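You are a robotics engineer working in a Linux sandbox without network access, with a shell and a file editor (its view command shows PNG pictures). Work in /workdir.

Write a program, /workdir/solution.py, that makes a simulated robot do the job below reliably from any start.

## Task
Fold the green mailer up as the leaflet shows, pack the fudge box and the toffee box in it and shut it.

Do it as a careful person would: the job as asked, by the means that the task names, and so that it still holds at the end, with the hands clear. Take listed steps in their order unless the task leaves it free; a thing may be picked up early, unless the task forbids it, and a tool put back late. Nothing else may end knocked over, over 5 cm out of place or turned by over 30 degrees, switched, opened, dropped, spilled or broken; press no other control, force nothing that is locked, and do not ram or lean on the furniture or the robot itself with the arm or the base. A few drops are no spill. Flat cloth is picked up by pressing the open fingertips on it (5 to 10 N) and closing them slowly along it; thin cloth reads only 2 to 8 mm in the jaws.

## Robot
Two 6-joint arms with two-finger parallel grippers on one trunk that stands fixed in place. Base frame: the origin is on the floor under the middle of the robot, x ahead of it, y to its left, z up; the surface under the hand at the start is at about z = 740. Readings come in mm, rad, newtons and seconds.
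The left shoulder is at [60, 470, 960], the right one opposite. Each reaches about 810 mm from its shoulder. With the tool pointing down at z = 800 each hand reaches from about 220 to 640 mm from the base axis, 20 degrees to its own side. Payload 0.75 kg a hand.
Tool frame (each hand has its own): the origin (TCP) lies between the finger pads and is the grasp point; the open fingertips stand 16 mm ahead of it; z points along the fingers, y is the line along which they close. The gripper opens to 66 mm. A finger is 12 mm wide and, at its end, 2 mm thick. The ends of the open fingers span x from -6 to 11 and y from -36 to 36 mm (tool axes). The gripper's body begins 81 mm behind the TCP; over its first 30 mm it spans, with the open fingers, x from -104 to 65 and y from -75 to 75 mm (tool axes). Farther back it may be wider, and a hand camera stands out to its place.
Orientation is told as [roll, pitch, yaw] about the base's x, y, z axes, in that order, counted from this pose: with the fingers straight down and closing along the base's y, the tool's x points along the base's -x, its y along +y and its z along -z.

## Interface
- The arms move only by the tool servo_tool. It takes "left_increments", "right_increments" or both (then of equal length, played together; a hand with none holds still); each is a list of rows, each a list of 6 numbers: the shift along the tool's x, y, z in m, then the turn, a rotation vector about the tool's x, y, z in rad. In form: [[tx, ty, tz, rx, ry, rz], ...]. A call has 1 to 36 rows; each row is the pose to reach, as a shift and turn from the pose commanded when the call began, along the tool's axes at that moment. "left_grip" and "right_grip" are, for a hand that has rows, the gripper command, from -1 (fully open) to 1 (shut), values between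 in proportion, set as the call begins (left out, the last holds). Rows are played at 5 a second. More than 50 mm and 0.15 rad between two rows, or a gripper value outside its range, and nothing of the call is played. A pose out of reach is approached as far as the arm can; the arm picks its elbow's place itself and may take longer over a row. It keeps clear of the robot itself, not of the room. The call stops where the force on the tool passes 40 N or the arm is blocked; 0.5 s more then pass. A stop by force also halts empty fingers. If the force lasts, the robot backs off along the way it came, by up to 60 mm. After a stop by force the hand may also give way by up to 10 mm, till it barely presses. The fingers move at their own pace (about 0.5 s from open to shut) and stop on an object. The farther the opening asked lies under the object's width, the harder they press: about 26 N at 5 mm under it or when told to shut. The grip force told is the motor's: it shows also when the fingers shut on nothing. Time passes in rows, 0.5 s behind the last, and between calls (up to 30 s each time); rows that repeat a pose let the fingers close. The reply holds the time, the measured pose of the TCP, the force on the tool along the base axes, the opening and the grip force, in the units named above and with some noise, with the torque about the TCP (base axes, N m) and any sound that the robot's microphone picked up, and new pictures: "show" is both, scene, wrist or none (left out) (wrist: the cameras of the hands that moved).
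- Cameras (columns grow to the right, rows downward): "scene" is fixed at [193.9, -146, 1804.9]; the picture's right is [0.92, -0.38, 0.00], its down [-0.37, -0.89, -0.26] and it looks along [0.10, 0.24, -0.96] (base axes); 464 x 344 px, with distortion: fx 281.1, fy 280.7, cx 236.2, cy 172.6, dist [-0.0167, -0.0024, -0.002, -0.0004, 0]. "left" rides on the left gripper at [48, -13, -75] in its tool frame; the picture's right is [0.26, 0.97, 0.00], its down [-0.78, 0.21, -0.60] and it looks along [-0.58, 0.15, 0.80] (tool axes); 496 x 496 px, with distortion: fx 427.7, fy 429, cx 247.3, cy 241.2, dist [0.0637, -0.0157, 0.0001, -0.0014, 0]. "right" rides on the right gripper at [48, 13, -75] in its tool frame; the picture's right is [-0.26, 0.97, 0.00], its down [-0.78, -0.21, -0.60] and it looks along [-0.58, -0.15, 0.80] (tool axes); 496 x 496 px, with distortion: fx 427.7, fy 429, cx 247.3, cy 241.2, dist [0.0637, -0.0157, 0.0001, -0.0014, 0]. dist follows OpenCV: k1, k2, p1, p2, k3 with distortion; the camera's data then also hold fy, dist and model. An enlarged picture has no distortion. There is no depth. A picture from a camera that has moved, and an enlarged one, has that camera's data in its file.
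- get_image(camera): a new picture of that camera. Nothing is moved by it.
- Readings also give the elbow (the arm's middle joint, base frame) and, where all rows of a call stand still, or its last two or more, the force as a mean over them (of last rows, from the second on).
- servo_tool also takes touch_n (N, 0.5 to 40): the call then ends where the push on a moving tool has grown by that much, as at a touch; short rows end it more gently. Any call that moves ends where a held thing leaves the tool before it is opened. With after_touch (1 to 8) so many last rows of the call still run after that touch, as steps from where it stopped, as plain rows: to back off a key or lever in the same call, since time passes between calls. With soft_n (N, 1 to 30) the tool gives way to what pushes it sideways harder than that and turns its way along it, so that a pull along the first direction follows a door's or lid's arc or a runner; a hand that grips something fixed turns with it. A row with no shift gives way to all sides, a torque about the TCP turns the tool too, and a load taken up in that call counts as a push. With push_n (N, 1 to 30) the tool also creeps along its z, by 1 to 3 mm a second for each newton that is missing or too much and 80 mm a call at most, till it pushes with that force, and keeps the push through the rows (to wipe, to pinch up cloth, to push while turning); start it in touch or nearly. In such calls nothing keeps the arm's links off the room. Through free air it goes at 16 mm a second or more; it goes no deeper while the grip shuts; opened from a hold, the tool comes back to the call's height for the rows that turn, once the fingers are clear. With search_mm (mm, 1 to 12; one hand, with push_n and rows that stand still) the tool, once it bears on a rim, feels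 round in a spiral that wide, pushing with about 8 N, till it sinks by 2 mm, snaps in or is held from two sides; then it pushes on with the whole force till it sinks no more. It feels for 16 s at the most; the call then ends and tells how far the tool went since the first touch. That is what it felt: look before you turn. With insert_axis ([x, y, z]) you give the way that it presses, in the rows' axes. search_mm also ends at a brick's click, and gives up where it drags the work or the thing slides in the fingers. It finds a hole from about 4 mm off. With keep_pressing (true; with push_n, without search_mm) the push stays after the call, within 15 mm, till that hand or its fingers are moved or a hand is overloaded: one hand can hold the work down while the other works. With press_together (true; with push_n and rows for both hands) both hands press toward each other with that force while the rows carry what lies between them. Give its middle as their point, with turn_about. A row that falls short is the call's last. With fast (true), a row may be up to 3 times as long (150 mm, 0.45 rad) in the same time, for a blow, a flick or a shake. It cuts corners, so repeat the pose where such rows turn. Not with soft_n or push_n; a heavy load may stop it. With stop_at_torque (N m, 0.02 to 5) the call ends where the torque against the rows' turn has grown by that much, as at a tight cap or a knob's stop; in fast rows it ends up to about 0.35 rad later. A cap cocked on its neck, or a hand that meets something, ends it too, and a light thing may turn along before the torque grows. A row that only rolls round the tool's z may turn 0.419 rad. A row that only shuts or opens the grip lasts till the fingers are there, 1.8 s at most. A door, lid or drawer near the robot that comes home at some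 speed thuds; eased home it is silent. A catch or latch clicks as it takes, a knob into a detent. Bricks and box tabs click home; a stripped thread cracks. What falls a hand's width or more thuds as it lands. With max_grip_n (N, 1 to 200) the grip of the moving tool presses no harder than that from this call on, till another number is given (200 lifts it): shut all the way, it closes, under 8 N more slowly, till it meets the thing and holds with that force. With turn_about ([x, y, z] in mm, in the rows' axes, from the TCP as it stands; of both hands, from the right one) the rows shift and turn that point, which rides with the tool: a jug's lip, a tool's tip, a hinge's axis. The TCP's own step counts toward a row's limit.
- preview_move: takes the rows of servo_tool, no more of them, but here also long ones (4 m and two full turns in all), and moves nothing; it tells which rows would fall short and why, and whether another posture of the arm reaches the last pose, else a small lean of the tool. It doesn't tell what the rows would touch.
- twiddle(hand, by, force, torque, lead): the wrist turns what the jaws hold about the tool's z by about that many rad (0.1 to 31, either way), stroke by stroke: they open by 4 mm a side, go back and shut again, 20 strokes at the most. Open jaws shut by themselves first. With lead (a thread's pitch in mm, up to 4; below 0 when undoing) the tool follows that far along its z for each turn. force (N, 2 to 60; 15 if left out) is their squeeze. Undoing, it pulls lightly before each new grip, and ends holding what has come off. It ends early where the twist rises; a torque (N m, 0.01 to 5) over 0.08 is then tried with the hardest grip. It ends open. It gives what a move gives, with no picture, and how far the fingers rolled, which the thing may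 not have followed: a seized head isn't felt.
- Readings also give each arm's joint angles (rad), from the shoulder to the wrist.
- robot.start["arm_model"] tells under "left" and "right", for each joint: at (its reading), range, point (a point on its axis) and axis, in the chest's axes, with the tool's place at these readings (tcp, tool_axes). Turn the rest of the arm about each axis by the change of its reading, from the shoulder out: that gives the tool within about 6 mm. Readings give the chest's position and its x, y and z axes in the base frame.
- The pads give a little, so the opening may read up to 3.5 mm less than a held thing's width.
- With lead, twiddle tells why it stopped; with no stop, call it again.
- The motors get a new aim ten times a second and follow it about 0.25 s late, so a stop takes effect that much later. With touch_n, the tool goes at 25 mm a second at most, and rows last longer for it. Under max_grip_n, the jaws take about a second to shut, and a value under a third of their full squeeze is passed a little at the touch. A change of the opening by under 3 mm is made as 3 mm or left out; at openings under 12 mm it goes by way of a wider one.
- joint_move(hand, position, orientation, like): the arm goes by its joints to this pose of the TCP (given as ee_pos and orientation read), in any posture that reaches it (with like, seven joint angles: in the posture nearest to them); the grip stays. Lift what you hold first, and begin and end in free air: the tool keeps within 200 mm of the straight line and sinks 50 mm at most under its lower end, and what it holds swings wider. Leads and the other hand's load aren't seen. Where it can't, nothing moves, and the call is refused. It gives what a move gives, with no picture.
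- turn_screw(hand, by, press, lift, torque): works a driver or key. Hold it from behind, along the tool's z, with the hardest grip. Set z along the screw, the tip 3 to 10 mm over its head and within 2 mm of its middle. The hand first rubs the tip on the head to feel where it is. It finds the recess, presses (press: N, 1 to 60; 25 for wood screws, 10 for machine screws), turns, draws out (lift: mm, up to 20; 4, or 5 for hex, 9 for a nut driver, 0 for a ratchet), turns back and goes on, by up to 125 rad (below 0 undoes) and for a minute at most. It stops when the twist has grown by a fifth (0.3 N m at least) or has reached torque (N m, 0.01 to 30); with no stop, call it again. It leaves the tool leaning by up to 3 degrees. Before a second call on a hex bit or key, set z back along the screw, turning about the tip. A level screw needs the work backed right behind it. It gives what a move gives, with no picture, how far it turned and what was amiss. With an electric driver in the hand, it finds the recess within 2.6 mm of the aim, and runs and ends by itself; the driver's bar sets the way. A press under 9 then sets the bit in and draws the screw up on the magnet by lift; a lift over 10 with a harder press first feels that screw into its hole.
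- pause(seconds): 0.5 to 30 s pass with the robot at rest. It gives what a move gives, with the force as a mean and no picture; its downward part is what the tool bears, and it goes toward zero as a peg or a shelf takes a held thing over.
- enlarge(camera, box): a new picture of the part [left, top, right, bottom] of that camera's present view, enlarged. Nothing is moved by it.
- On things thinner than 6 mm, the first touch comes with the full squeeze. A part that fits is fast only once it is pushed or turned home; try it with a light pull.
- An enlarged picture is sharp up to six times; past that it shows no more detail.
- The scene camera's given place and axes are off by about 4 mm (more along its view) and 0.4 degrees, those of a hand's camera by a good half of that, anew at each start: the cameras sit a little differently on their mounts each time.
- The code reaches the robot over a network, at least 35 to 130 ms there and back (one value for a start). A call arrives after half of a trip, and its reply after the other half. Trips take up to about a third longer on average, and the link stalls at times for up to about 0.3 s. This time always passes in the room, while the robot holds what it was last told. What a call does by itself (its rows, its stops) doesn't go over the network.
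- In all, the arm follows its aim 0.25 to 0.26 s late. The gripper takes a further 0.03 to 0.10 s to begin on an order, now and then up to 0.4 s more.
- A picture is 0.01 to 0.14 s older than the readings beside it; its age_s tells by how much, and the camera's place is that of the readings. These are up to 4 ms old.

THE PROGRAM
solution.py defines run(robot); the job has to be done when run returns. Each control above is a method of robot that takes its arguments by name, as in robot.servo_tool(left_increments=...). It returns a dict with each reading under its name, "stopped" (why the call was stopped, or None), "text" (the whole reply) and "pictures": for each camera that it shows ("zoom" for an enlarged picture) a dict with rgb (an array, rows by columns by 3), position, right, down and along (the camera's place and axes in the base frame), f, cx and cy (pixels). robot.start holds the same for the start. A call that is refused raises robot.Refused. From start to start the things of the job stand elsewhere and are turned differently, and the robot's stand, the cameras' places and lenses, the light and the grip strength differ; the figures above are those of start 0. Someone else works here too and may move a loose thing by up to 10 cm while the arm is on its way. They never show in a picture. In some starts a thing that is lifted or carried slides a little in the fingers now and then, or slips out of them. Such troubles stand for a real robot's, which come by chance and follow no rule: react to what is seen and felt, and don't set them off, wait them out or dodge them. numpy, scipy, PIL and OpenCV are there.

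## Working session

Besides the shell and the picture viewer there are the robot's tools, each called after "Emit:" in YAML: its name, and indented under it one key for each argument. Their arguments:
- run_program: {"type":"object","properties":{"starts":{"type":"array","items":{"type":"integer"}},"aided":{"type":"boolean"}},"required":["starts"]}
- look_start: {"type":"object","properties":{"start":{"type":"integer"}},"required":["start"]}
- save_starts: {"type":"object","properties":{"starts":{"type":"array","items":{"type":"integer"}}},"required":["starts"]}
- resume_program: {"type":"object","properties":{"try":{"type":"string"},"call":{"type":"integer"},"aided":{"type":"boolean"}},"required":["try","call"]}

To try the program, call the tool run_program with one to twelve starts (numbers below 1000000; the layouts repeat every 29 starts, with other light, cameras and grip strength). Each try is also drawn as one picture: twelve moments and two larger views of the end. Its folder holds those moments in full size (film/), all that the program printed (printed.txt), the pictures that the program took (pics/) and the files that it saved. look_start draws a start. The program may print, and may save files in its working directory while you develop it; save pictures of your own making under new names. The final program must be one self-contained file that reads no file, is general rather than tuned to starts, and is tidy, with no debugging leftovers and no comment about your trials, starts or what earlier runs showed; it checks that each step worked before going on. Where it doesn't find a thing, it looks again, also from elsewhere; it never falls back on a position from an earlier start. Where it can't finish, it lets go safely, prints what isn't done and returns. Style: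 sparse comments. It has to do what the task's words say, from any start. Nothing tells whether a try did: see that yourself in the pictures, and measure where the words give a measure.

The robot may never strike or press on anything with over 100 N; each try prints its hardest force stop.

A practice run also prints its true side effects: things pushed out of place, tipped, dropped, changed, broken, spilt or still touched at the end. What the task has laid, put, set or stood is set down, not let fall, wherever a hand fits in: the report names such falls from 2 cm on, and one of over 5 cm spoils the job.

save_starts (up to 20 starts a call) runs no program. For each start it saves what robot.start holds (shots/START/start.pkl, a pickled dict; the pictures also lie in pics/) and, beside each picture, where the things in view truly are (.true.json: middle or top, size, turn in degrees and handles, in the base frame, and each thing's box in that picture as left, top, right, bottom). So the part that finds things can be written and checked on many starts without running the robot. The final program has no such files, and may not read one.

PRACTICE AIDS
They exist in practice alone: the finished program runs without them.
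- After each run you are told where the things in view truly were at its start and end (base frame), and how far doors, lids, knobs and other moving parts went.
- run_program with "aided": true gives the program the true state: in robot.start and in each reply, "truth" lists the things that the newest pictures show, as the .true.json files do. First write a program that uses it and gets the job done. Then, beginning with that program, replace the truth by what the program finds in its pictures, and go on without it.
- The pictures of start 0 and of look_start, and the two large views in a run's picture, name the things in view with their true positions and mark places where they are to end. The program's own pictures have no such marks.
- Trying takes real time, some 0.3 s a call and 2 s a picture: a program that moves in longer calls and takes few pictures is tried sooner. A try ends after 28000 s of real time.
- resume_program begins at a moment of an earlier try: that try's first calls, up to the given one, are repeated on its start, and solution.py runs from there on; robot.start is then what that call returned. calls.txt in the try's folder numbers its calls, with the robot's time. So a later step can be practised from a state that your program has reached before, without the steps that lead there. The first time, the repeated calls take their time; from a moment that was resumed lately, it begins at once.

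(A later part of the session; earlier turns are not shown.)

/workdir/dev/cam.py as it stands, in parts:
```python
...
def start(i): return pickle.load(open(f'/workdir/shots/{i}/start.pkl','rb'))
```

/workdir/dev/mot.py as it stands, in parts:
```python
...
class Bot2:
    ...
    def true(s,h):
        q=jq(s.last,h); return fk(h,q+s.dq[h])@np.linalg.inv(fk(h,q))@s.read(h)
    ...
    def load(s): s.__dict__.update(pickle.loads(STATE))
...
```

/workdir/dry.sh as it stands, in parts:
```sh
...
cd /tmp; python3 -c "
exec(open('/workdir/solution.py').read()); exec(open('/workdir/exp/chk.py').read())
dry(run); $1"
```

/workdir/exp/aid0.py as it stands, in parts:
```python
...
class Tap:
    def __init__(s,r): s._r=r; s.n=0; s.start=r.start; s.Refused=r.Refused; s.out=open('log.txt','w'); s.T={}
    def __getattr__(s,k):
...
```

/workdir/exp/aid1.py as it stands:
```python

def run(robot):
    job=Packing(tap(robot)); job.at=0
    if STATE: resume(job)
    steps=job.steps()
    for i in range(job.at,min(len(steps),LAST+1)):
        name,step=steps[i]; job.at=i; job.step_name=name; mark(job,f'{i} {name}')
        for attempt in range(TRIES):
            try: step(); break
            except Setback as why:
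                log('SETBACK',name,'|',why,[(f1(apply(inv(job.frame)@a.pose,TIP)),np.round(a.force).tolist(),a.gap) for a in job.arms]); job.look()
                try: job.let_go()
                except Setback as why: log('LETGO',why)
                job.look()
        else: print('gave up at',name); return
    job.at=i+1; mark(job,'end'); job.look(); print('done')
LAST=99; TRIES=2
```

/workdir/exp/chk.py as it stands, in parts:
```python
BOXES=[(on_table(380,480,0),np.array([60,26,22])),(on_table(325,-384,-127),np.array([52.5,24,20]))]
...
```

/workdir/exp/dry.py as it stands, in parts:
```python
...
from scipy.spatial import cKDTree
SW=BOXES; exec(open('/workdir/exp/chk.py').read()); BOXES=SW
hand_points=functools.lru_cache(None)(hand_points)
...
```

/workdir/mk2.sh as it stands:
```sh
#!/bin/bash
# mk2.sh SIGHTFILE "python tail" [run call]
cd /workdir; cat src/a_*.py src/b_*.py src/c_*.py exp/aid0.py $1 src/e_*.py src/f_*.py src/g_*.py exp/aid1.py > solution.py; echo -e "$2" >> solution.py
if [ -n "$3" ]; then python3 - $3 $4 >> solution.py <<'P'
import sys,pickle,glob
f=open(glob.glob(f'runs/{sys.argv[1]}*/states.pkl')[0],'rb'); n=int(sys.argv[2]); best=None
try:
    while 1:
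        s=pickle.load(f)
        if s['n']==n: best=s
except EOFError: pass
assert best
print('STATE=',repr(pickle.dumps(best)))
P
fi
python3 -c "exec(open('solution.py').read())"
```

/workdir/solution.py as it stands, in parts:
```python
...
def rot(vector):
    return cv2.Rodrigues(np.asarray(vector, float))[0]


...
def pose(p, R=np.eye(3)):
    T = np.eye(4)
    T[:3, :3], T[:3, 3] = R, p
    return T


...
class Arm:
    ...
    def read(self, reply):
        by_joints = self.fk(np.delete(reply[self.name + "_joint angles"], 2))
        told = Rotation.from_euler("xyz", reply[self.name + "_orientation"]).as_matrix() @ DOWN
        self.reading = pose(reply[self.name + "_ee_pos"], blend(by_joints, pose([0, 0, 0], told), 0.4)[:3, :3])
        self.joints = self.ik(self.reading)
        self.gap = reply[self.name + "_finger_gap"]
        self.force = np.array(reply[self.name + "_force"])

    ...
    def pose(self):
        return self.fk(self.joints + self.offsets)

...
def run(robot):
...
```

```bash
cd /workdir && cat src/f_fold.py
```

```text
ON_LID = at([205, 60, CARD], hand(-30, 20, 110))
ON_BASE = at([-5, 46, CARD], hand(90, 10, 120))
BESIDE_WING = at([-10, 30, CARD], hand(90, 6, 140))
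BESIDE_EARS = at([-3, 49, CARD], hand(-185, 15, 123))
NEAR_FRONT = at([-16, 54, CARD], hand(-178, 22, 95))
NEAR_BACK = at([32, 75, CARD], hand(-180, 17, 186))


class Folding(Hands):
    def slide_to(self, place):
        """Slides the mailer, while its side flaps lie flat, to where both arms can work on it."""
        for _ in range(5):
            off = inv(place) @ self.frame
            if abs(off[0, 3]) < 9 and abs(off[1, 3]) < 12 and abs(yaw_of(off)) < 4:
                return
            yaw = yaw_of(self.frame)
            upright = {a: rz(-yaw * a.side) @ hand(-165, 12, 45) for a in self.arms}
            if norm(off[:2, 3]) > 45:
                arm = self.left if off[1, 3] > 0 else self.right
                spots = {arm: at([40, 50, CARD], upright[arm])}
                way = [on_table(place[0, 3], self.frame[1, 3], yaw), on_table(*place[:2, 3], yaw)]
            else:
                spots = {a: at([52, 160, CARD], upright[a]) for a in self.arms}
                way = [place]
            self.stand_aside(*self.arms)
            self.travel({a: [self.own(a, above(T, 80))] for a, T in spots.items()}, gap=0)
            self.make_sure_unmoved()
            self.press_down(spots, 11)
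            self.drag(way, 11)
            self.stand_aside(*spots)
            self.look()
        raise Setback("the mailer does not slide into place")

    def drag(self, way, force):
        start, paths = self.frame, {arm: [] for arm in self.holding}
        for end in way:
            n = int(max(norm(end[:3, 3] - self.frame[:3, 3]) / 20, abs(yaw_of(inv(self.frame) @ end)) / 5)) + 1
            last = self.frame
            for frame in [blend(last, end, (i + 1) / n) for i in range(n)]:
                for arm, spot in self.holding.items():
                    tip = apply(mirror(arm, spot), TIP)
                    ahead = apply(end, tip) - apply(frame, tip)
                    T = at(apply(frame, tip), (start @ mirror(arm, spot))[:3, :3])
                    paths[arm].append(arm.bearing(T, 0.4 * force * ahead / max(norm(ahead), 5) - [0, 0, force]))
            self.frame = end
        self.move(paths, step=20, rest=1)

    def back_wall(self):
        """Takes up a wing of the lid and, holding that, turns the lid and the back wall over."""
        arm, holder = self.left, self.right
        wing = Flap(["wing"], (212, 156.4), (0, 1))

        def grasp(wall, e):
            return panel("wing", back=wall, wing=e) @ at([215, WING_V + 30, CARD / 2], rz(-18) @ SIDEWAYS @ rz(180))

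        if self.angles["back"] < 12:
            self.slide_to(FLAT_PLACE)
            if self.angle(arm, "wing") < 20:
                self.hold(holder, ON_LID, 18)
                self.reach(arm, wing.touch(0, 0, 25, 50), gap=OPEN)
                self.pry(arm, wing, 24, 8, 2)
                self.check(arm, wing=5)
                self.pry(arm, wing, 70, 4, 2, below=8)
                self.check(arm, wing=32)
                if self.angle(arm, "wing") < 20:
                    raise Setback("the wing stays flat")
        spot = [-46, 75, CARD]
        first, last = at(spot, hand(-70, 19, 20)), at(spot, hand(-70, 36, 178))
        self.hold(holder, first if self.frame[0, 3] < 350 else last, 12)
        wall, e = self.angles["back"], max(self.angle(arm, "wing"), 40 - self.angles["back"])
        self.swing(arm, at([212, 210, 100 + wall], hand(90, 20)), behind(grasp(wall, e), 55), gap=40)
        self.settle(arm)
        self.go(arm, grasp(wall, e))
        self.pinch(arm, "wing")
        self.go(arm, *[grasp(a, e * max(0, 1 - (a - wall) / 50)) for a in np.linspace(wall, 65, 12)], step=20)
        self.look({"back": 62, "left wing": 0})
        start, paths = self.frame, {arm: [], holder: []}
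        for s in np.linspace(0, 1, 9)[1:]:
            self.frame = blend(start, pose([10, 0, 0]) @ WORK_PLACE, s)
            paths[arm].append(self.own(arm, grasp(65, 0)))
            paths[holder].append(self.own(holder, self.pushing(
                holder, blend(self.holding[holder], last, s * s), [5 * (s < 1), 0, -10])))
        self.move(paths, step=20)
        self.look()
        self.go(arm, *[grasp(a, 0) for a in range(73, 123, 7)], step=20)
        del self.holding[holder]
        self.move({holder: [holder.pose, behind(holder.pose, 15)]})
        self.go(holder, at([-80, 135, 48], last[:3, :3]), at([-90, 230, 70], hand(-60, 20, 150)))
        over = [grasp(a, np.interp(a, [125, 155], [0, -14])) for a in np.linspace(85, 156, 10)]
        self.go(arm, *over[5:], step=20)
        self.wait(14)
        self.go(arm, *over[::-1], step=20)
        self.fingers(arm, 43)
        self.go(arm, behind(over[0], 60))
        self.look({"back": 85, "lid": 2, "left wing": 5, "left back ear": -4, "right back ear": -4})
        if self.angles["back"] < 76:
            raise Setback("the back wall does not stand")

    def front_wall(self):
        arm, holder = self.left, self.right
        wall = Flap(["front"], (-135.3, 46), (-1, 0))
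        self.reach(arm, at([-120, 120, 110], hand(90, 10, 180)), wall.touch(0, 0, 15, 90), gap=OPEN)
        if self.angles["front"] < 25:
            self.hold(holder, NEAR_FRONT)
            self.pry(arm, wall, 31, 10, 4)
            self.check(arm, front=9)
            self.pry(arm, wall, 90, 6, 4, below=8)
            self.check(arm, front=43)
            if self.angles["front"] < 25:
                raise Setback("the front wall stays flat")
        self.hold(holder, NEAR_BACK)
        for upto in (142, 147):
            self.pry(arm, wall, upto, 4, 4, below=8, start=self.angles["front"] - 4, wait=14)
            self.look({"front": 86, "left front ear": -4, "right front ear": -4})
            if self.angles["front"] > 82:
                break
        self.go(arm, at([-120, 120, 110], hand(90, 10, 180)))
        if self.angles["front"] < 76:
            raise Setback("the front wall does not stand")

    def back_ear(self, arm):
        self.stand_aside(arm)
        self.hold(self.other(arm), BESIDE_EARS)
        wall = self.angles["back"]
        leans = [(-103, 58, 73), (-114, 54, 76), (-102, 51, 83), (-55, 24, 132), (-62, 25, 160)]

        def push(a, r=53, up=0):
            p = apply(panel("back ear", back=wall, back_ear=a), [BACK_U + 25, EAR_V + r, -5])
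            return at(p + [0, 0, up], hand(*between(a, [0, 35, 65, 100, 147], leans)))

        start = min(self.angle(arm, "back ear"), 0) - 22
        self.swing(arm, push(start, 120, 70), gap=0)
        self.go(arm, push(start, 85, 15), push(start))
        self.go(arm, *[push(a) for a in np.linspace(start + 12, 146, 14)], step=12)
        self.wait(10)
        self.go(arm, *[push(a) for a in (131, 119, 107, 95)], at([0, 135, 45], hand(-70, 28, 120)),
                at([-10, 180, 120], hand(-70, 20, 120)), step=20)
        self.check(arm, back_ear=86, back=wall - 5)
        if self.angle(arm, "back ear") < 70:
            raise Setback("a back ear is not folded")

    def front_ear(self, arm):
        self.hold(self.other(arm), BESIDE_EARS)
        wall, start = self.angles["front"], self.angle(arm, "front ear")

        def grasp(a):
            return panel("front ear", front=wall, front_ear=a) @ at(
                [FRONT_U - 43, EAR_V + 45, CARD / 2], np.array([[0, 0, 1], [-1, 0, 0], [0, -1, 0]]) @ ry(-6))

        self.swing(arm, behind(grasp(start), 70), gap=36)
        self.go(arm, grasp(start))
        self.pinch(arm, "front ear")
        self.go(arm, *[grasp(a) for a in np.linspace(start, 148, 13)[1:]], step=12)
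        self.wait(10)
        self.go(arm, grasp(130), grasp(110), grasp(90))
        self.fingers(arm, 20)
        self.go(arm, behind(grasp(90), 70))
        self.check(arm, front_ear=86)
        if self.angle(arm, "front ear") < 70:
            raise Setback("a front ear is not folded")

    def lid_back(self):
        """Bends the lid backward, out of the hands' way, while the back wall is held upright by an ear."""
        arm, holder = self.left, self.right
        self.hold(arm, BESIDE_EARS)
        wall, ear = self.angles["back"], self.angle(holder, "back ear")

        def grasp(a):
            p = apply(panel("back ear", back=a, back_ear=ear), [BACK_U + 44, EAR_V + 40, CARD / 2])
            return at(p, hand(-180, 16 + a - wall, 180))

        def push(a, off=0):
            return at(apply(panel("lid", back=90, lid=a), [LID_U + 95, 75, CARD + off]), hand(0, 45, 150))

        self.reach(holder, behind(grasp(wall), 60), gap=33)
        self.go(holder, grasp(wall))
        self.pinch(holder, "back ear")
        self.go(holder, grasp((wall + 93) / 2), grasp(93), self.pushing(holder, grasp(93), [-2, 0, -12]), step=5)
        self.lift_off(arm)
        self.reach(arm, at([-20, 120, 150], hand(0, 20, 150)), push(0, 25), gap=0)
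        self.go(arm, *[push(a) for a in (0, -15, -30, -45, -58)], step=12)
        self.go(arm, push(-35), push(0), at([-20, 120, 150], hand(0, 20, 150)))
        self.go(holder, grasp(93), grasp(88), step=5)
        self.fingers(holder, 20)
        self.go(holder, behind(grasp(88), 60))
        self.look({"back": 86, "lid": -23})
        if self.angles["lid"] > -15:
            raise Setback("the lid does not lean back")

    def curl_side(self, arm):
        """Breaks in the creases of a side flap, so that it stands curled toward the box."""
        edge = Flap(["top", "inner"], (-10, 250.5), (0, 1))

        def scoop(v, z, gap=OPEN):
            return at([-12, v, z], hand(0, 50) @ ry(-5), finger(gap))

        def under(a, r, gap=OPEN):
            return scoop(TOP_V + r * cos(a) + 1.3 * sin(a), 1.3 + r * sin(a) - 1.3 * cos(a), gap)

        def grasp(outer, curl):
            return panel("inner", outer=outer, top=curl - 15, inner=15) @ at(
                [-12, INNER_V + 46, CARD / 2], SIDEWAYS @ ry(-5))

        self.reach(arm, edge.touch(0, 0, 15, 80), gap=OPEN)
        if self.angle(arm, "top") + self.angle(arm, "inner") < 7:
            self.pry(arm, edge, 42, 8, 3)
            self.check(arm, top=6, inner=6)
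            if self.angle(arm, "top") + self.angle(arm, "inner") < 5:
                raise Setback("a side flap stays flat")
        self.go(arm, scoop(278, 35), scoop(262, 12))
        self.go(arm, scoop(256, 3.5), scoop(241, 3.5), step=4)
        self.go(arm, under(8, 64), under(20, 65), under(32, 63), under(38, 52), step=7)
        self.go(arm, under(38, 52, 33), gap=33, step=8)
        self.go(arm, grasp(10, 28), gap=0, step=8, rest=2)
        if arm.gap < 0.8:
            raise Setback("missed the side flap")
        for outer, curl, force in ((12, 45, 8), (14, 62, 8), (16, 82, 6), (18, 108, 3)):
            self.go(arm, self.pushing(arm, grasp(outer, curl), [0, -force * cos(outer), -force * sin(outer)]),
                    step=8, turn=5)
        self.go(arm, grasp(30, 95), grasp(45, 82), grasp(58, 70), step=12)
        self.go(arm, grasp(45, 68), grasp(30, 66), step=15)
        self.fingers(arm, 33)
        self.go(arm, behind(grasp(30, 66), 54))
        self.check(arm, outer=27, top=45, inner=15)

    def side_wall(self, arm):
        """Rolls a side flap over the ears and presses its tabs into the slots."""
        def astride(v, z, tilt, gap=OPEN, which=-1):
            return at([-28, v, z], hand(0, tilt) @ ry(-12), finger(gap, which))

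        def outside(z, gap, tilt=0, v=109.8):
            return astride(v, z, tilt, gap, 1)

        self.stand_aside(arm)
        self.hold(self.other(arm), ON_BASE)
        if self.angle(arm, "outer") < 15 or self.angle(arm, "top") < 25:
            self.curl_side(arm)
        self.swing(arm, astride(215, 130, 45), astride(205, 88, 52), gap=OPEN)
        self.go(arm, astride(150, 92, 50), astride(117, 92, 45), astride(104, 81, 40), astride(101, 70, 35),
                step=10, turn=4)
        self.wait(10)
        self.go(arm, astride(80, 73, 28), astride(60, 72, 20), astride(47, 69, 13), outside(55, OPEN, v=111.8),
                step=10, turn=4)
        self.clicks = 0
        for gap, z, then in ((66, 46, 57), (57, 35, 47), (47, 26, 37), (37, 19, 30), (30, 13, 24)):
            self.go(arm, outside(z, then), gap=gap, step=5)
        self.go(arm, outside(11, 14), gap=0, rest=3)
        for _ in range(3):
            if arm.gap > 10:
                self.go(arm, outside(11, arm.gap, 10), outside(11, 9, 10), outside(11, 9), turn=4, rest=1)
        self.go(arm, astride(105, 14, 0, 0), astride(105, 85, 0, 0), gap=30)
        self.go(arm, astride(102.5, 80, 0, 0), gap=0, rest=1)
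        top = astride(102.5, 72, 0, 0)
        self.go(arm, top, step=4)
        self.go(arm, self.pushing(arm, top, [0, 0, -12]), step=5, rest=2)
        self.go(arm, top, astride(125, 110, 0, 0))
        self.check(arm, outer=90, top=85, inner=95)
        if self.angle(arm, "outer") < 82:
            raise Setback("a side wall is not locked")

    def tuck(self):
        arm = self.left
        self.stand_aside(arm)
        self.hold(self.right, ON_BASE)
        wall, lid, start = (self.angles[name] for name in ("back", "lid", "tuck"))

        def grasp(a):
            return panel("tuck", back=wall, lid=lid, tuck=a) @ at(
                [TUCK_U + 35, 72, CARD / 2], rz(-30) @ SIDEWAYS @ rz(180))

        self.swing(arm, at([20, 230, 190], hand(100, 40)), behind(grasp(start), 70), gap=43)
        self.go(arm, grasp(start), step=15)
        self.pinch(arm, "tuck flap")
        self.go(arm, *[grasp(a) for a in np.linspace(start, 132, 13)[1:]], step=15)
        self.wait(10)
        self.go(arm, *[grasp(a) for a in (118, 105, 91, 78)], step=15)
        self.fingers(arm, 33)
        self.go(arm, behind(grasp(78), 70))
        self.check(arm, tuck=77, lid=lid)
        if self.angles["tuck"] < 60:
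            raise Setback("the tuck flap is not bent")

    def wing(self, arm):
        """Pushes a wing over with one finger and squeezes it against the lid with both."""
        if arm is self.right:
            self.stand_aside(arm)
        self.hold(self.other(arm), BESIDE_WING)
        wall, lid, R = self.angles["back"], self.angles["lid"], rz(-25) @ SIDEWAYS
        F = panel("lid", back=wall, lid=lid)

        def touch(a, r=48, give=0):
            p = [LID_U + 54, WING_V + r * cos(a) + 1.3 * sin(a), 1.3 + r * sin(a) - 1.3 * cos(a)]
            return panel("lid", back=wall, lid=lid + give) @ at(p, R, finger(OPEN, -1))

        def push(a):
            force = F[:3, :3] @ [0, -sin(a), cos(a)] * np.interp(a, [-10, 15], [0, 5])
            return self.pushing(arm, touch(a, give=np.interp(a, [-10, 20, 60, 90, 120], [0, 10, 10, 5, 0])), force)

        self.swing(arm, touch(-15, 120), gap=OPEN)
        self.go(arm, touch(-20, 75), touch(-20), step=15)
        self.go(arm, *[push(a) for a in np.linspace(-10, 125, 16)], step=10)
        for gap in (40, 21):
            self.go(arm, F @ at([LID_U + 54, WING_V - 40, -1], R, finger(gap)), gap=gap, step=8, rest=1)
        self.wait(10)
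        self.go(arm, touch(130), gap=OPEN, step=8)
        self.go(arm, touch(110), touch(90), touch(70), touch(50, 70), touch(20, 120), step=15)
        self.check(arm, wing=88, lid=lid)
        if self.angle(arm, "wing") < 75:
            raise Setback("a wing is not bent")
```

```bash
cd /workdir && cat src/g_pack.py
```

```text
ON_SIDE_WALL = at([5, 103.5, 71], hand(0, 40))
PARKING_X, PARKING_Y, CLEAR_Y = 385.0, 450.0, 385.0


class Packing(Folding):
    def pick(self, name, off_centre=0):
        """Takes a sweets box by its long sides. Returns the arm."""
        box = self.find_box(name)
        for _ in range(4):
            arm = self.left if box[1, 3] > self.frame[1, 3] else self.right
            grasps = [box @ at([0, 0, 7], hand(yaw), TIP - [off_centre, 0, 0]) for yaw in (0, 180)]
            grasp = min(grasps, key=lambda T: abs(arm.ik(T)[5]))
            self.travel({arm: [above(grasp, 130), above(grasp, 50)]}, gap=OPEN)
            seen, box = box, self.find_box(name, arm)
            if norm(box[:3, 3] - seen[:3, 3]) < 12 and abs(wrap(yaw_of(inv(seen) @ box), 180)) < 10:
                break
            self.move({arm: [above(grasp, 130)]})
        else:
            raise Setback(f"the {name} box keeps moving")
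        box = box @ pose([0, 0, 0], rz(180 * round(yaw_of(inv(box) @ seen) / 180)))
        grasp = box @ inv(seen) @ grasp
        self.move({arm: [above(grasp, 28)]})
        self.settle(arm)
        self.move({arm: [grasp]}, step=10)
        self.move({arm: [grasp]}, gap=0, rest=5, max_grip_n=12)
        self.still_held(arm, name)
        return arm

    def still_held(self, arm, name):
        if abs(arm.gap + 1 - BOXES[name][1]) > 4:
            raise Setback(f"the {name} box is not in the fingers")

    def park(self, name):
        """Sets a sweets box aside if it lies where the mailer is to be folded."""
        box = self.find_box(name)
        length, width, _ = BOXES[name]
        if abs(box[1, 3]) - np.abs(box[1, :2]) @ [length / 2, width / 2] > CLEAR_Y:
            return
        arm = self.pick(name)
        held = arm.goal
        place = at([PARKING_X, arm.side * max(PARKING_Y, abs(box[1, 3])), TABLE + 6], hand(0))
        self.move({arm: [above(held, 12)]}, step=6)
        self.move({arm: [blend(above(held, 12), above(place, 12), s) for s in (0.5, 1)]}, step=20)
        self.move({arm: [place]}, step=6)
        self.fingers(arm, OPEN, max_grip_n=200)
        self.move({arm: [above(place, 120)]})

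    def bring(self, name, off_centre=0):
        self.stand_aside(*self.arms)
        arm = self.pick(name, off_centre)
        self.move({arm: [above(arm.goal, 15)]}, step=8)
        self.swing(arm, at([-30, 230, 25], hand(-90)))
        self.still_held(arm, name)
        self.make_sure_unmoved()
        self.go(arm, at([-40, 210, 100], hand(-90)))
        return arm

    def pack_back(self, name):
        """Leans the first box, so that the hand stays clear of the lid, and sets it by the back wall."""
        def edge(u, z):
            return at([u, 32, z], hand(-90, 18, 180), TIP + [0, -BOXES[name][1] / 2, 7])

        arm = self.bring(name)
        self.go(arm, edge(-40, 95), edge(-20, 85), edge(0, 50), edge(10, 22), step=20)
        self.go(arm, edge(12, 1.5), step=6, rest=1)
        self.still_held(arm, name)
        self.go(arm, edge(10, 2.5), gap=BOXES[name][1] + 9, rest=2, max_grip_n=200)
        self.go(arm, edge(0, 30), step=10)
        self.go(arm, edge(-20, 90), edge(-45, 110))
        self.make_sure_packed(name, arm)

    def pack_front(self, name):
        def middle(u, z):
            return at([u, 33, z], hand(-90, 3, 0))

        arm = self.bring(name, 8)
        self.go(arm, middle(-40, 100), middle(-30, 90), middle(-24, 45), step=20)
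        self.go(arm, middle(-21, 28), middle(-16, 9), step=5, rest=1)
        self.still_held(arm, name)
        self.go(arm, middle(-14, 9), gap=BOXES[name][1] + 7, rest=2, max_grip_n=200)
        self.go(arm, middle(-16, 36), step=10)
        self.go(arm, middle(-40, 115))
        self.make_sure_packed(name, arm)

    def make_sure_packed(self, name, arm):
        self.look()
        self.find_box(name, arm)

    def lower_lid(self, arm):
        """Pushes the lid forward until its wings are in the box."""
        def push(a, force=1):
            r, turn, lean = between(a, [-21, 0, 15, 35, 62], [
                (14, -50, 30), (28, -46, 36), (32, -38, 42), (34, -20, 44), (34, 7, 44)])
            T = at(apply(panel("lid", back=90.5, lid=a), [TUCK_U - r, 58, 0]),
                   ry(-turn) @ rx(lean - 90) @ rz(-90) @ DOWN, finger(OPEN))
            normal, down = np.interp(a, [-21, 0], [1, 3.5]), np.interp(a, [-21, 0, 40], [0, 2, 0])
            return self.pushing(arm, T, force * np.array([-normal * cos(a), 0, -normal * sin(a) - down]))

        start = self.angles["lid"]
        self.reach(arm, behind(push(start, 0), 90), gap=OPEN)
        self.go(arm, push(start, 0) @ pose([0, 4, -15]))
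        self.go(arm, push(start, 0) @ pose([0, 4, 0]), step=5)
        self.go(arm, *[push(a) for a in np.linspace(start, 62, 15)[1:]], step=8, turn=5)
        self.go(arm, *[push(a, 0) for a in (55, 45, 35, 28)], step=10, turn=5)
        self.go(arm, behind(push(28, 0), 90))
        self.look({"lid": 35, "tuck": self.angles["tuck"]})

    def tuck_in(self, arm):
        """With one finger on the lid and one on the tuck flap, steers the flap behind the front wall."""
        on_tuck, on_lid = 38, 48

        def span(tuck):
            return np.sqrt(on_tuck**2 + on_lid**2 + 2 * on_tuck * on_lid * cos(tuck))

        def press(lid, turn, gap):
            return at(apply(panel("lid", back=90.5, lid=lid), [TUCK_U - on_lid, 50, 0]),
                      ry(-turn) @ rx(-48) @ rz(90) @ DOWN, finger(gap, -1))

        def astride(lid, tuck):
            return press(lid, lid - 90 + np.degrees(np.arcsin(on_tuck * sin(tuck) / span(tuck))), span(tuck))

        def push(lid, tuck):
            bend, close = 5 * min(1, (tuck - tuck_0) / 30), 5 * min(1, (lid - lid_0) / 12)
            a = lid + tuck - 90
            return self.pushing(arm, astride(lid, tuck),
                                [bend * sin(a) - close * cos(lid), 0, -bend * cos(a) - close * sin(lid)])

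        lid_0, tuck_0 = self.angles["lid"], min(self.angles["tuck"], 90)
        self.reach(arm, behind(astride(lid_0, tuck_0), 80), gap=OPEN)
        self.go(arm, behind(astride(lid_0, tuck_0), 15))
        self.go(arm, astride(lid_0, tuck_0), step=5)
        stages = np.array([(lid_0, tuck_0), (min(lid_0 + 6, 50), 98), (54, 116), (62, 118), (69, 118)])
        for a, b in zip(stages, stages[1:]):
            self.go(arm, *[push(*(a + (b - a) * s / 3)) for s in (1, 2, 3)], gap=span(b[1]), step=6, turn=4)
        self.go(arm, self.pushing(arm, press(70, 8, span(118)), [-2, 0, -6]), step=6, turn=5)
        for lid, turn in ((73, 3), (81, 0), (90, 0), (92, 0)):
            self.go(arm, self.pushing(arm, press(lid, turn, OPEN), [0, 0, -9]), gap=OPEN, step=6, turn=5)
        self.go(arm, press(90, 0, OPEN), above(press(90, 0, OPEN), 90), step=8)
        self.look({"lid": 90, "tuck": 90})

    def shut(self):
        arm = self.left
        self.hold(self.right, ON_SIDE_WALL, 13)
        if self.angles["lid"] < 25:
            self.lower_lid(arm)
        self.tuck_in(arm)
        if self.angles["lid"] < 84:
            raise Setback("the lid is not shut")
        self.stand_aside(*self.arms)

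    def prepare(self):
        self.calibrate()
        for name in BOXES:
            self.park(name)
        self.stand_aside(*self.arms)
        self.look()
        self.slide_to(FLAT_PLACE)
        self.calibrate()

    def steps(self):
        left, right = self.arms
        return [
            ("laying out the work", self.prepare),
            ("the back wall", self.back_wall),
            ("the front wall", self.front_wall),
            ("the left back ear", lambda: self.back_ear(left)),
            ("the left front ear", lambda: self.front_ear(left)),
            ("the right back ear", lambda: self.back_ear(right)),
            ("the right front ear", lambda: self.front_ear(right)),
            ("leaning the lid back", self.lid_back),
            ("the right side wall", lambda: self.side_wall(right)),
            ("the left side wall", lambda: self.side_wall(left)),
            ("the tuck flap", self.tuck),
            ("the left wing", lambda: self.wing(left)),
            ("the right wing", lambda: self.wing(right)),
            ("packing the toffee box", lambda: self.pack_back("toffee")),
            ("packing the fudge box", lambda: self.pack_front("fudge")),
            ("shutting the lid", self.shut),
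        ]
```

```bash
cd /workdir && sed -i "s/s.out=open('log.txt','w'); s.T={}/s.out=open('log.txt','w'); s.T={}; s.F=[0,0]/" exp/aid0.py && ./mk2.sh exp/stub.py "LAST=0" && cat exp/chk.py | head -60 && cat lg.sh && ls runs | tail -5
```

```text
BOXES=[(on_table(380,480,0),np.array([60,26,22])),(on_table(325,-384,-127),np.array([52.5,24,20]))]
def _box(x,y,z,d=9):
    g=[np.linspace(a,b,max(2,int(abs(b-a)/d)+2)) for a,b in (x,y,z)]
    P=np.stack(np.meshgrid(*g,indexing='ij'),-1); m=np.zeros(P.shape[:3],bool)
    m[[0,-1]]=m[:,[0,-1]]=m[:,:,[0,-1]]=True
    return P[m]
_BODY={'rail':_box((-22,22),(-76,76),(-110,-78)),'big':_box((-115,-60),(-26,26),(-145,-90)),'body':_box((-60,36),(-35,35),(-200,-110),14)}
def hand_points(side,gap):
    F=[]
    for z in np.r_[16:-20:-2.5,-20:-79:-5]:
        t=min(1,(16-z)/68)
        for s in (1,-1):
            for x in np.linspace(-4-24*t,7+21*t,3+int(5*t)):
                for y in (0,.5,1): F.append([x,s*(gap/2+y*(2+25*t)),z])
    return dict(_BODY,finger=np.array(F),cam=_box((36,60),(-13*side-18,-13*side+18),(-87,-63),6))
def _sdf(o):
    m=np.zeros((900,900),np.uint8); cv2.fillPoly(m,[np.round((np.array(o)+[400,450])[:,::-1]*16).astype(np.int32)],1,shift=4)
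    return cv2.distanceTransform(1-m,cv2.DIST_L2,5)
_SD={n:_sdf(p[3]) for n,p in PANELS.items()}
def clear(arm,T,gap,M,ang,other=None):
    out={}; Fr=unfold(ang)
    for part,P in hand_points(arm.side,gap).items():
        W=apply(T,P); out[part,'table']=W[:,2].min()-TABLE
        out[part,'plate']=np.hypot(np.maximum(W[:,0]-182,0),np.maximum(W[:,2]-832,0)).min()
        for k,(B,h) in enumerate(BOXES): out[part,'box%d'%k]=norm(np.maximum(np.abs(apply(inv(B),W))-h,0),axis=1).min()
        for n in PANELS:
            Q=apply(inv(M@Fr[n]),W); i=np.clip(np.round(Q[:,:2]+[400,450]).astype(int),0,899)
            out[part,n]=np.hypot(_SD[n][i[:,0],i[:,1]],np.maximum(np.abs(Q[:,2]-CARD/2)-CARD/2,0)).min()
        if other is not None: out[part,'hand']=other.query(W)[0].min()
    return out
class Dry:
    class Refused(Exception): pass
    def __init__(s,start):
        s.start=dict(start); s.arms=[Arm(h,start) for h in ('left','right')]; s.t=0; s.M=on_table(290,0,0); s.ang={}; s.gap=[66,66]; s.n=0; s.near=12; s.follow=None
        s.cur=[a.reading for a in s.arms]; s.poses=[]
    def reply(s):
        r=dict(stopped=None,text='',t=round(s.t,1),pictures={},truth=[])
        for a,T,g in zip(s.arms,s.cur,s.gap):
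            r[a.name+'_ee_pos']=T[:3,3]; r[a.name+'_orientation']=Rotation.from_matrix(T[:3,:3]@DOWN.T).as_euler('xyz')
            r[a.name+'_joint angles']=np.insert(a.ik(T),2,0); r[a.name+'_finger_gap']=g; r[a.name+'_force']=[0,0,0]; r[a.name+'_gripper_force']=0
        return r
    def get_image(s,**k): s.n+=1; return s.reply()
    pause=enlarge=get_image
    def servo_tool(s,**k):
        from scipy.spatial import cKDTree
        s.n+=1; base=list(s.cur); N=len(k.get('left_increments') or k['right_increments']); s.t+=N/5+.5; worst={}; notes=set()
        for j in range(N):
            old=list(s.cur)
            for i,a in enumerate(s.arms):
                if a.name+'_increments' in k:
                    r=np.array(k[a.name+'_increments'][j]); s.cur[i]=base[i]@pose(r[:3]*1000,rot(r[3:])); s.gap[i]=33*(1-k[a.name+'_grip'])
            ang=dict(s.ang)
            if s.follow: ang.update(s.follow(s.cur))
            s.poses.append((list(s.cur),list(s.gap),s.M,ang))
            for i,a in enumerate(s.arms):
                if a.name+'_increments' not in k and not s.follow: continue
                q=a.ik(s.cur[i]); o=s.arms[1-i]
                if norm(a.fk(q)[:3,3]-s.cur[i][:3,3])>.5 or q[2]<.3: notes.add(f'{a.name[0]} REACH')
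                for jj,(lo,hi) in enumerate([(-3,3),(-1.8,1.2),(0,3.05),(-3,3),(.15,2.17),(-3,3)]):
                    if not lo<q[jj]<hi: notes.add(f'{a.name[0]} LIMIT q{jj}')
#!/bin/bash
cat $(ls -d /workdir/runs/* | tail -1)/log.txt | cut -c1-${1:-200}
060_start15
060_start18
060_start2
060_start21
060_start9
```

```bash
cd /workdir && cat > exp/smoke.py <<'P'
import sys,pickle,json,os
os.makedirs('/tmp/smoke',exist_ok=True); os.chdir('/tmp/smoke')
exec(compile(open('/workdir/solution.py').read(),'solution.py','exec'))
_B=BOXES; exec(open('/workdir/exp/chk.py').read()); BOXES=_B
S=sys.argv[1]; st=pickle.load(open(f'/workdir/shots/{S}/start.pkl','rb'))
TT={}
for c in('scene','left','right'): TT.update({t['name']:t for t in json.load(open(f'/workdir/shots/{S}/pics/000_{c}.true.json'))['things']})
class Fake(Dry):
    def reply(s):
        r=super().reply(); r['pictures']=dict(st['pictures'],zoom=st['pictures']['scene']); r['truth']=[dict(t) for t in TT.values()]; return r
    def servo_tool(s,**k):
        for i,a in enumerate(s.arms):
            if a.name+'_increments' in k:
                r=np.array(k[a.name+'_increments'][-1]); s.cur[i]=s.cur[i]@pose(r[:3]*1000,rot(r[3:])); s.gap[i]=48 if k.get('max_grip_n')==12 or s.gap[i]==48 and k[a.name+'_grip']==1 else max(2,33*(1-k[a.name+'_grip']))
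        return s.reply()
run(Fake(st))
P
python3 exp/smoke.py 0 2>&1 | tail -20; head -c 1500 /tmp/smoke/log.txt
```

```text
gave up at laying out the work
#0 MARK 0 laying out the work t 0 Fmax [0, 0]
#4    (302,195,5.8) F- B- l- t- |e0,0 s0,0,0 w0 |e0,0 s0,0,0 w0
#5 >> 
#6 >> 
#7 >> 
#8 >> 
#9 >> 
#10 >> 
#13    (302,195,5.8) F- B- l- t- |e0,0 s0,0,0 w0 |e0,0 s0,0,0 w0
#13 cal [0.1, -0.4, -0.3] [-0.5, -0.0, -0.1, -0.0, 0.1, 0.2] [0.7, 0.1, -0.2, 0.0, 0.0, 0.1] 0.36
#15    toffee [359.0, -255.0, 750.0] -170.0 0 fresh [10.9, -453.8]
#17    toffee [359.0, -255.0, 750.0] -170.0 0 fresh [10.9, -453.8]
#18 >> 
#20    toffee [359.0, -255.0, 750.0] -170.0 0 fresh [10.9, -453.8]
#21 >> 
#22 >> 
#23 >> 
#24 >> 
#25 >> 
#26 >> 
#27 >> 
#28 >> 
#29 >> 
#30 >> 
#32    fudge [382.0, 495.0, 751.0] 18.0 0 fresh [110.1, 290.0]
#33 >> 
#36    (302,195,5.8) F- B- l- t- |e0,0 s0,0,0 w0 |e0,0 s0,0,0 w0
#37 >> 
#38 >> 
#41    (302,195,5.8) F- B- l- t- |e0,0 s0,0,0 w0 |e0,0 s0,0,0 w0
#42 >> 
#43 >> 
#44 >> 
#45 >> 
#46 >> 
#47 >> 
#48 >> 
#51    (302,195,5.8) F- B- l- t- |e0,0 s0,0,0 w0 |e0,0 s0,0,0 w0
#52 >> 
#53 >> 
#56    (302,195,5.8) F- B- l- t- |e0,0 s0,0,0 w0 |e0,0 s0,0,0 w0
#57 >> 
#58 >> 
#59 >> 
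#60 >> 
#61 >> 
#62 >> 
#63 >> 
#66    (302,195,5.8) F- B- l- t- |e0,0 s0,0,0 w0 |e0,0 s0,0,0 w0
#67 >> 
#68 >> 
#71    (302,195,5.8) F- B- l- t- |e0,0 s0,0,0 w0 |e0,0 s0,0,0 w0
#72 >> 
#73 >> 
#74 >> 
#75 >> 
#76 >> 
#77 >> 
#78 >> 
#81    (302,195,5.8) F- B- l- t- |e0,0 s0,0,0 w0 |e0,0 s0,0,0 w0
#82 >> 
#83 >> 
#86    (302,195,5.8) F- B- l- t- |e0,0 s0,0,0 w0 |e0,0 s0,0,0 w0
#87 >> 
#88 >> 
#89 >> 
#90 >> 
#91 >> 
#92 >> 
#93 >> 
#96    (302,195,
```

```bash
cd /workdir && python3 -c "
import json
for t in json.load(open('shots/0/pics/000_scene.true.json'))['things']: print(t)
" | cut -c1-260; cat exp/dbg.py | head -40
```

```text
{'name': 'green mailer', 'centre': [302.0, 195.0, 741.0], 'size': [216.0, 133.0, 3.0], 'yaw': -84.0, 'tilt': 0, 'foot_top_z': [740.0, 743.0], 'box': [202, 125, 256, 185]}
{'name': 'fudge box', 'centre': [382.0, 495.0, 751.0], 'size': [120.0, 52.0, 22.0], 'yaw': 18.0, 'tilt': 0, 'foot_top_z': [740.0, 762.0], 'box': [204, 72, 235, 99]}
{'name': 'green mailer inside', 'top': [306.0, 196.0, 743.0], 'size': [172.0, 106.0], 'yaw': -84.0}
{'name': 'toffee box', 'centre': [359.0, -255.0, 750.0], 'size': [105.0, 48.0, 20.0], 'yaw': -170.0, 'tilt': 0, 'foot_top_z': [740.0, 760.0], 'box': [274, 244, 306, 272]}
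{'name': 'green mailer left inner wall', 'centre': [280.0, 412.0, 741.0], 'handles': [[278.0, 439.0, 741.0]], 'moves': 'turns', 'axis': [0.99, 0.1, 0.0], 'pivot': [284.0, 379.0, 741.0], 'now': 0.0, 'shut_open': [90.0, 0.0], 'box': [188, 98, 221, 124]}
{'name': 'green mailer right wall top', 'centre': [320.0, 15.0, 741.0], 'moves': 'turns', 'axis': [-0.99, -0.1, 0.0], 'pivot': [320.0, 19.0, 741.0], 'now': 0.0, 'shut_open': [90.0, 0.0], 'box': [235, 194, 250, 202]}
{'name': 'green mailer right inner wall', 'centre': [324.0, -22.0, 741.0], 'handles': [[327.0, -48.0, 741.0]], 'moves': 'turns', 'axis': [-0.99, -0.1, 0.0], 'pivot': [321.0, 12.0, 741.0], 'now': 0.0, 'shut_open': [90.0, 0.0], 'box': [236, 195, 260, 218]}
{'name': 'green mailer left wall top', 'centre': [284.0, 375.0, 741.0], 'moves': 'turns', 'axis': [0.99, 0.1, 0.0], 'pivot': [285.0, 372.0, 741.0], 'now': 0.0, 'shut_open': [90.0, 0.0], 'box': [194, 111, 222, 125]}
{'name': 'green mailer right outer wall', 'centre': [317.0, 53.0, 741.0], 'moves': 'turns', 'axis': [-0.99, -0.1, 0.0], 'pivot': [313.0, 88.0, 741.0], 'now': 0.0, 'shut_open': [90.0, 0.0], 'box': [226, 170, 259, 202]}
{'name': 'green mailer left back ear', 'centre': [388.0, 340.0, 741.0], 'handles': [[382.0, 364.0, 741.0]], 'moves': 'turns', 'axis': [0.99, 0.1, 0.0], 'pivot': [393.0, 310.0, 741.0], 'now': 0.0, 'shut_open': [90.0, 0.0], 'box': [225, 108, 245, 126]}
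{'name': 'green mailer right back ear', 'centre': [415.0, 71.0, 741.0], 'handles': [[414.0, 46.0, 741.0]], 'moves': 'turns', 'axis': [-0.99, -0.1, 0.0], 'pivot': [414.0, 101.0, 741.0], 'now': 0.0, 'shut_open': [90.0, 0.0]}
{'name': 'green mailer left outer wall', 'centre': [288.0, 338.0, 741.0], 'moves': 'turns', 'axis': [0.99, 0.1, 0.0], 'pivot': [291.0, 303.0, 741.0], 'now': 0.0, 'shut_open': [90.0, 0.0], 'box': [193, 111, 230, 140]}
{'name': 'green mailer right front ear', 'centre': [217.0, 51.0, 741.0], 'handles': [[223.0, 27.0, 741.0]], 'moves': 'turns', 'axis': [-0.99, -0.1, 0.0], 'pivot': [212.0, 81.0, 741.0], 'now': -0.0, 'shut_open': [90.0, 0.0], 'box': [210, 185, 232, 205]}
{'name': 'green mailer left lid wing', 'centre': [491.0, 338.0, 741.0], 'handles': [[502.0, 365.0, 741.0]], 'moves': 'turns', 'axis': [0.99, 0.1, 0.0], 'pivot': [490.0, 312.0, 741.0], 'now': 0.0, 'shut_open': [90.0, 0.0], 'box': [246, 98, 272, 120]}
{'name': 'green mailer right lid wing', 'centre': [515.0, 93.0, 741.0], 'handles': [[531.0, 69.0, 741.0]], 'moves': 'turns', 'axis': [-0.99, -0.1, 0.0], 'pivot': [510.0, 119.0, 741.0], 'now': 0.0, 'shut_open': [90.0, 0.0]}
{'name': 'green mailer left front ear', 'centre': [190.0, 320.0, 741.0], 'handles': [[191.0, 344.0, 741.0]], 'moves': 'turns', 'axis': [0.99, 0.1, 0.0], 'pivot': [191.0, 290.0, 741.0], 'now': -0.0, 'shut_open': [90.0, 0.0], 'box': [186, 128, 201, 145]}
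import pickle, time
def f1(a): return np.round(np.asarray(a,float),1).tolist()
class Tap:
    def __init__(s,r): s._r=r; s.n=0; s.start=r.start; s.Refused=r.Refused; s.out=open('log.txt','w')
    def __getattr__(s,k):
        f=getattr(s._r,k)
        def g(**a):
            r=f(**a); s.n+=1
            x=[l for l in r['text'].split('\n') if not l.startswith(('t:','left_','right_','chest','left joints','right joints','stops so far'))]
            if x and k not in('get_image','enlarge'): log(f'>>',' / '.join(x)[:230])
            return r
        return g
def log(*a): print(f'#{TAP.n}',*a,file=TAP.out,flush=True)
def tap(r):
    global TAP; TAP=Tap(r); return TAP
def say(arm,tag='',M=np.eye(4),pt=TIP):
    I=inv(M); p=apply(I@arm.pose,pt)
    log(tag,arm.name[0],'tip',f1(p),'err',f1(p-apply(I@arm.goal,pt)),'F',np.round(arm.force).astype(int).tolist(),'gap',arm.gap)
def things(r):
    t=r['truth']; t=t['things'] if isinstance(t,dict) else t
    return {x['name'].replace('green mailer','').strip():x for x in t}
def true_pose(T):
    m=T.get('')
    if not m: return None
    return on_table(*m['centre'][:2],m['yaw']+90)
def truth(tag='',r=None):
    T=things(r or TAP.get_image(camera='scene'))
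    def a(n): return '%d'%round(T[n]['now']) if n in T else '-'
    m=T.get('')
    log(tag,(m['centre'],m['yaw']+90,m.get('tilt')) if m else '', 'F',a('front wall'),'B',a('back wall'),'lid',a('lid'),'tk',a('tuck flap'),*[f"|{d[0].upper()} fe {a(d+' front ear')} be {a(d+' back ear')} w {a(d+' outer wall')},{a(d+' wall top')},{a(d+' inner wall')} wg {a(d+' lid wing')}" for d in ('left','right')])
    return T
def mark(b,tag=''):
    st={k:v for k,v in b.__dict__.items() if k not in('robot','reply','left','right','arms')}
    with open('states.pkl','ab') as f: pickle.dump(dict(n=TAP.n,st=st,arms=[a.__dict__ for a in b.arms]),f)
    log('MARK',tag,'t',b.reply['t'])
def resume(b):
    s=pickle.loads(STATE); b.__dict__.update(s['st']); TAP.n=s['n']
    for a,d in zip(b.arms,s['arms']): a.__dict__.update(d)
    if DRY: DRY.cur=[a.command for a in b.arms]; DRY.M=b.M
DRY=None
```

```bash
cd /workdir && ./mk2.sh exp/stub.py ""
```

```text
(no output)
```

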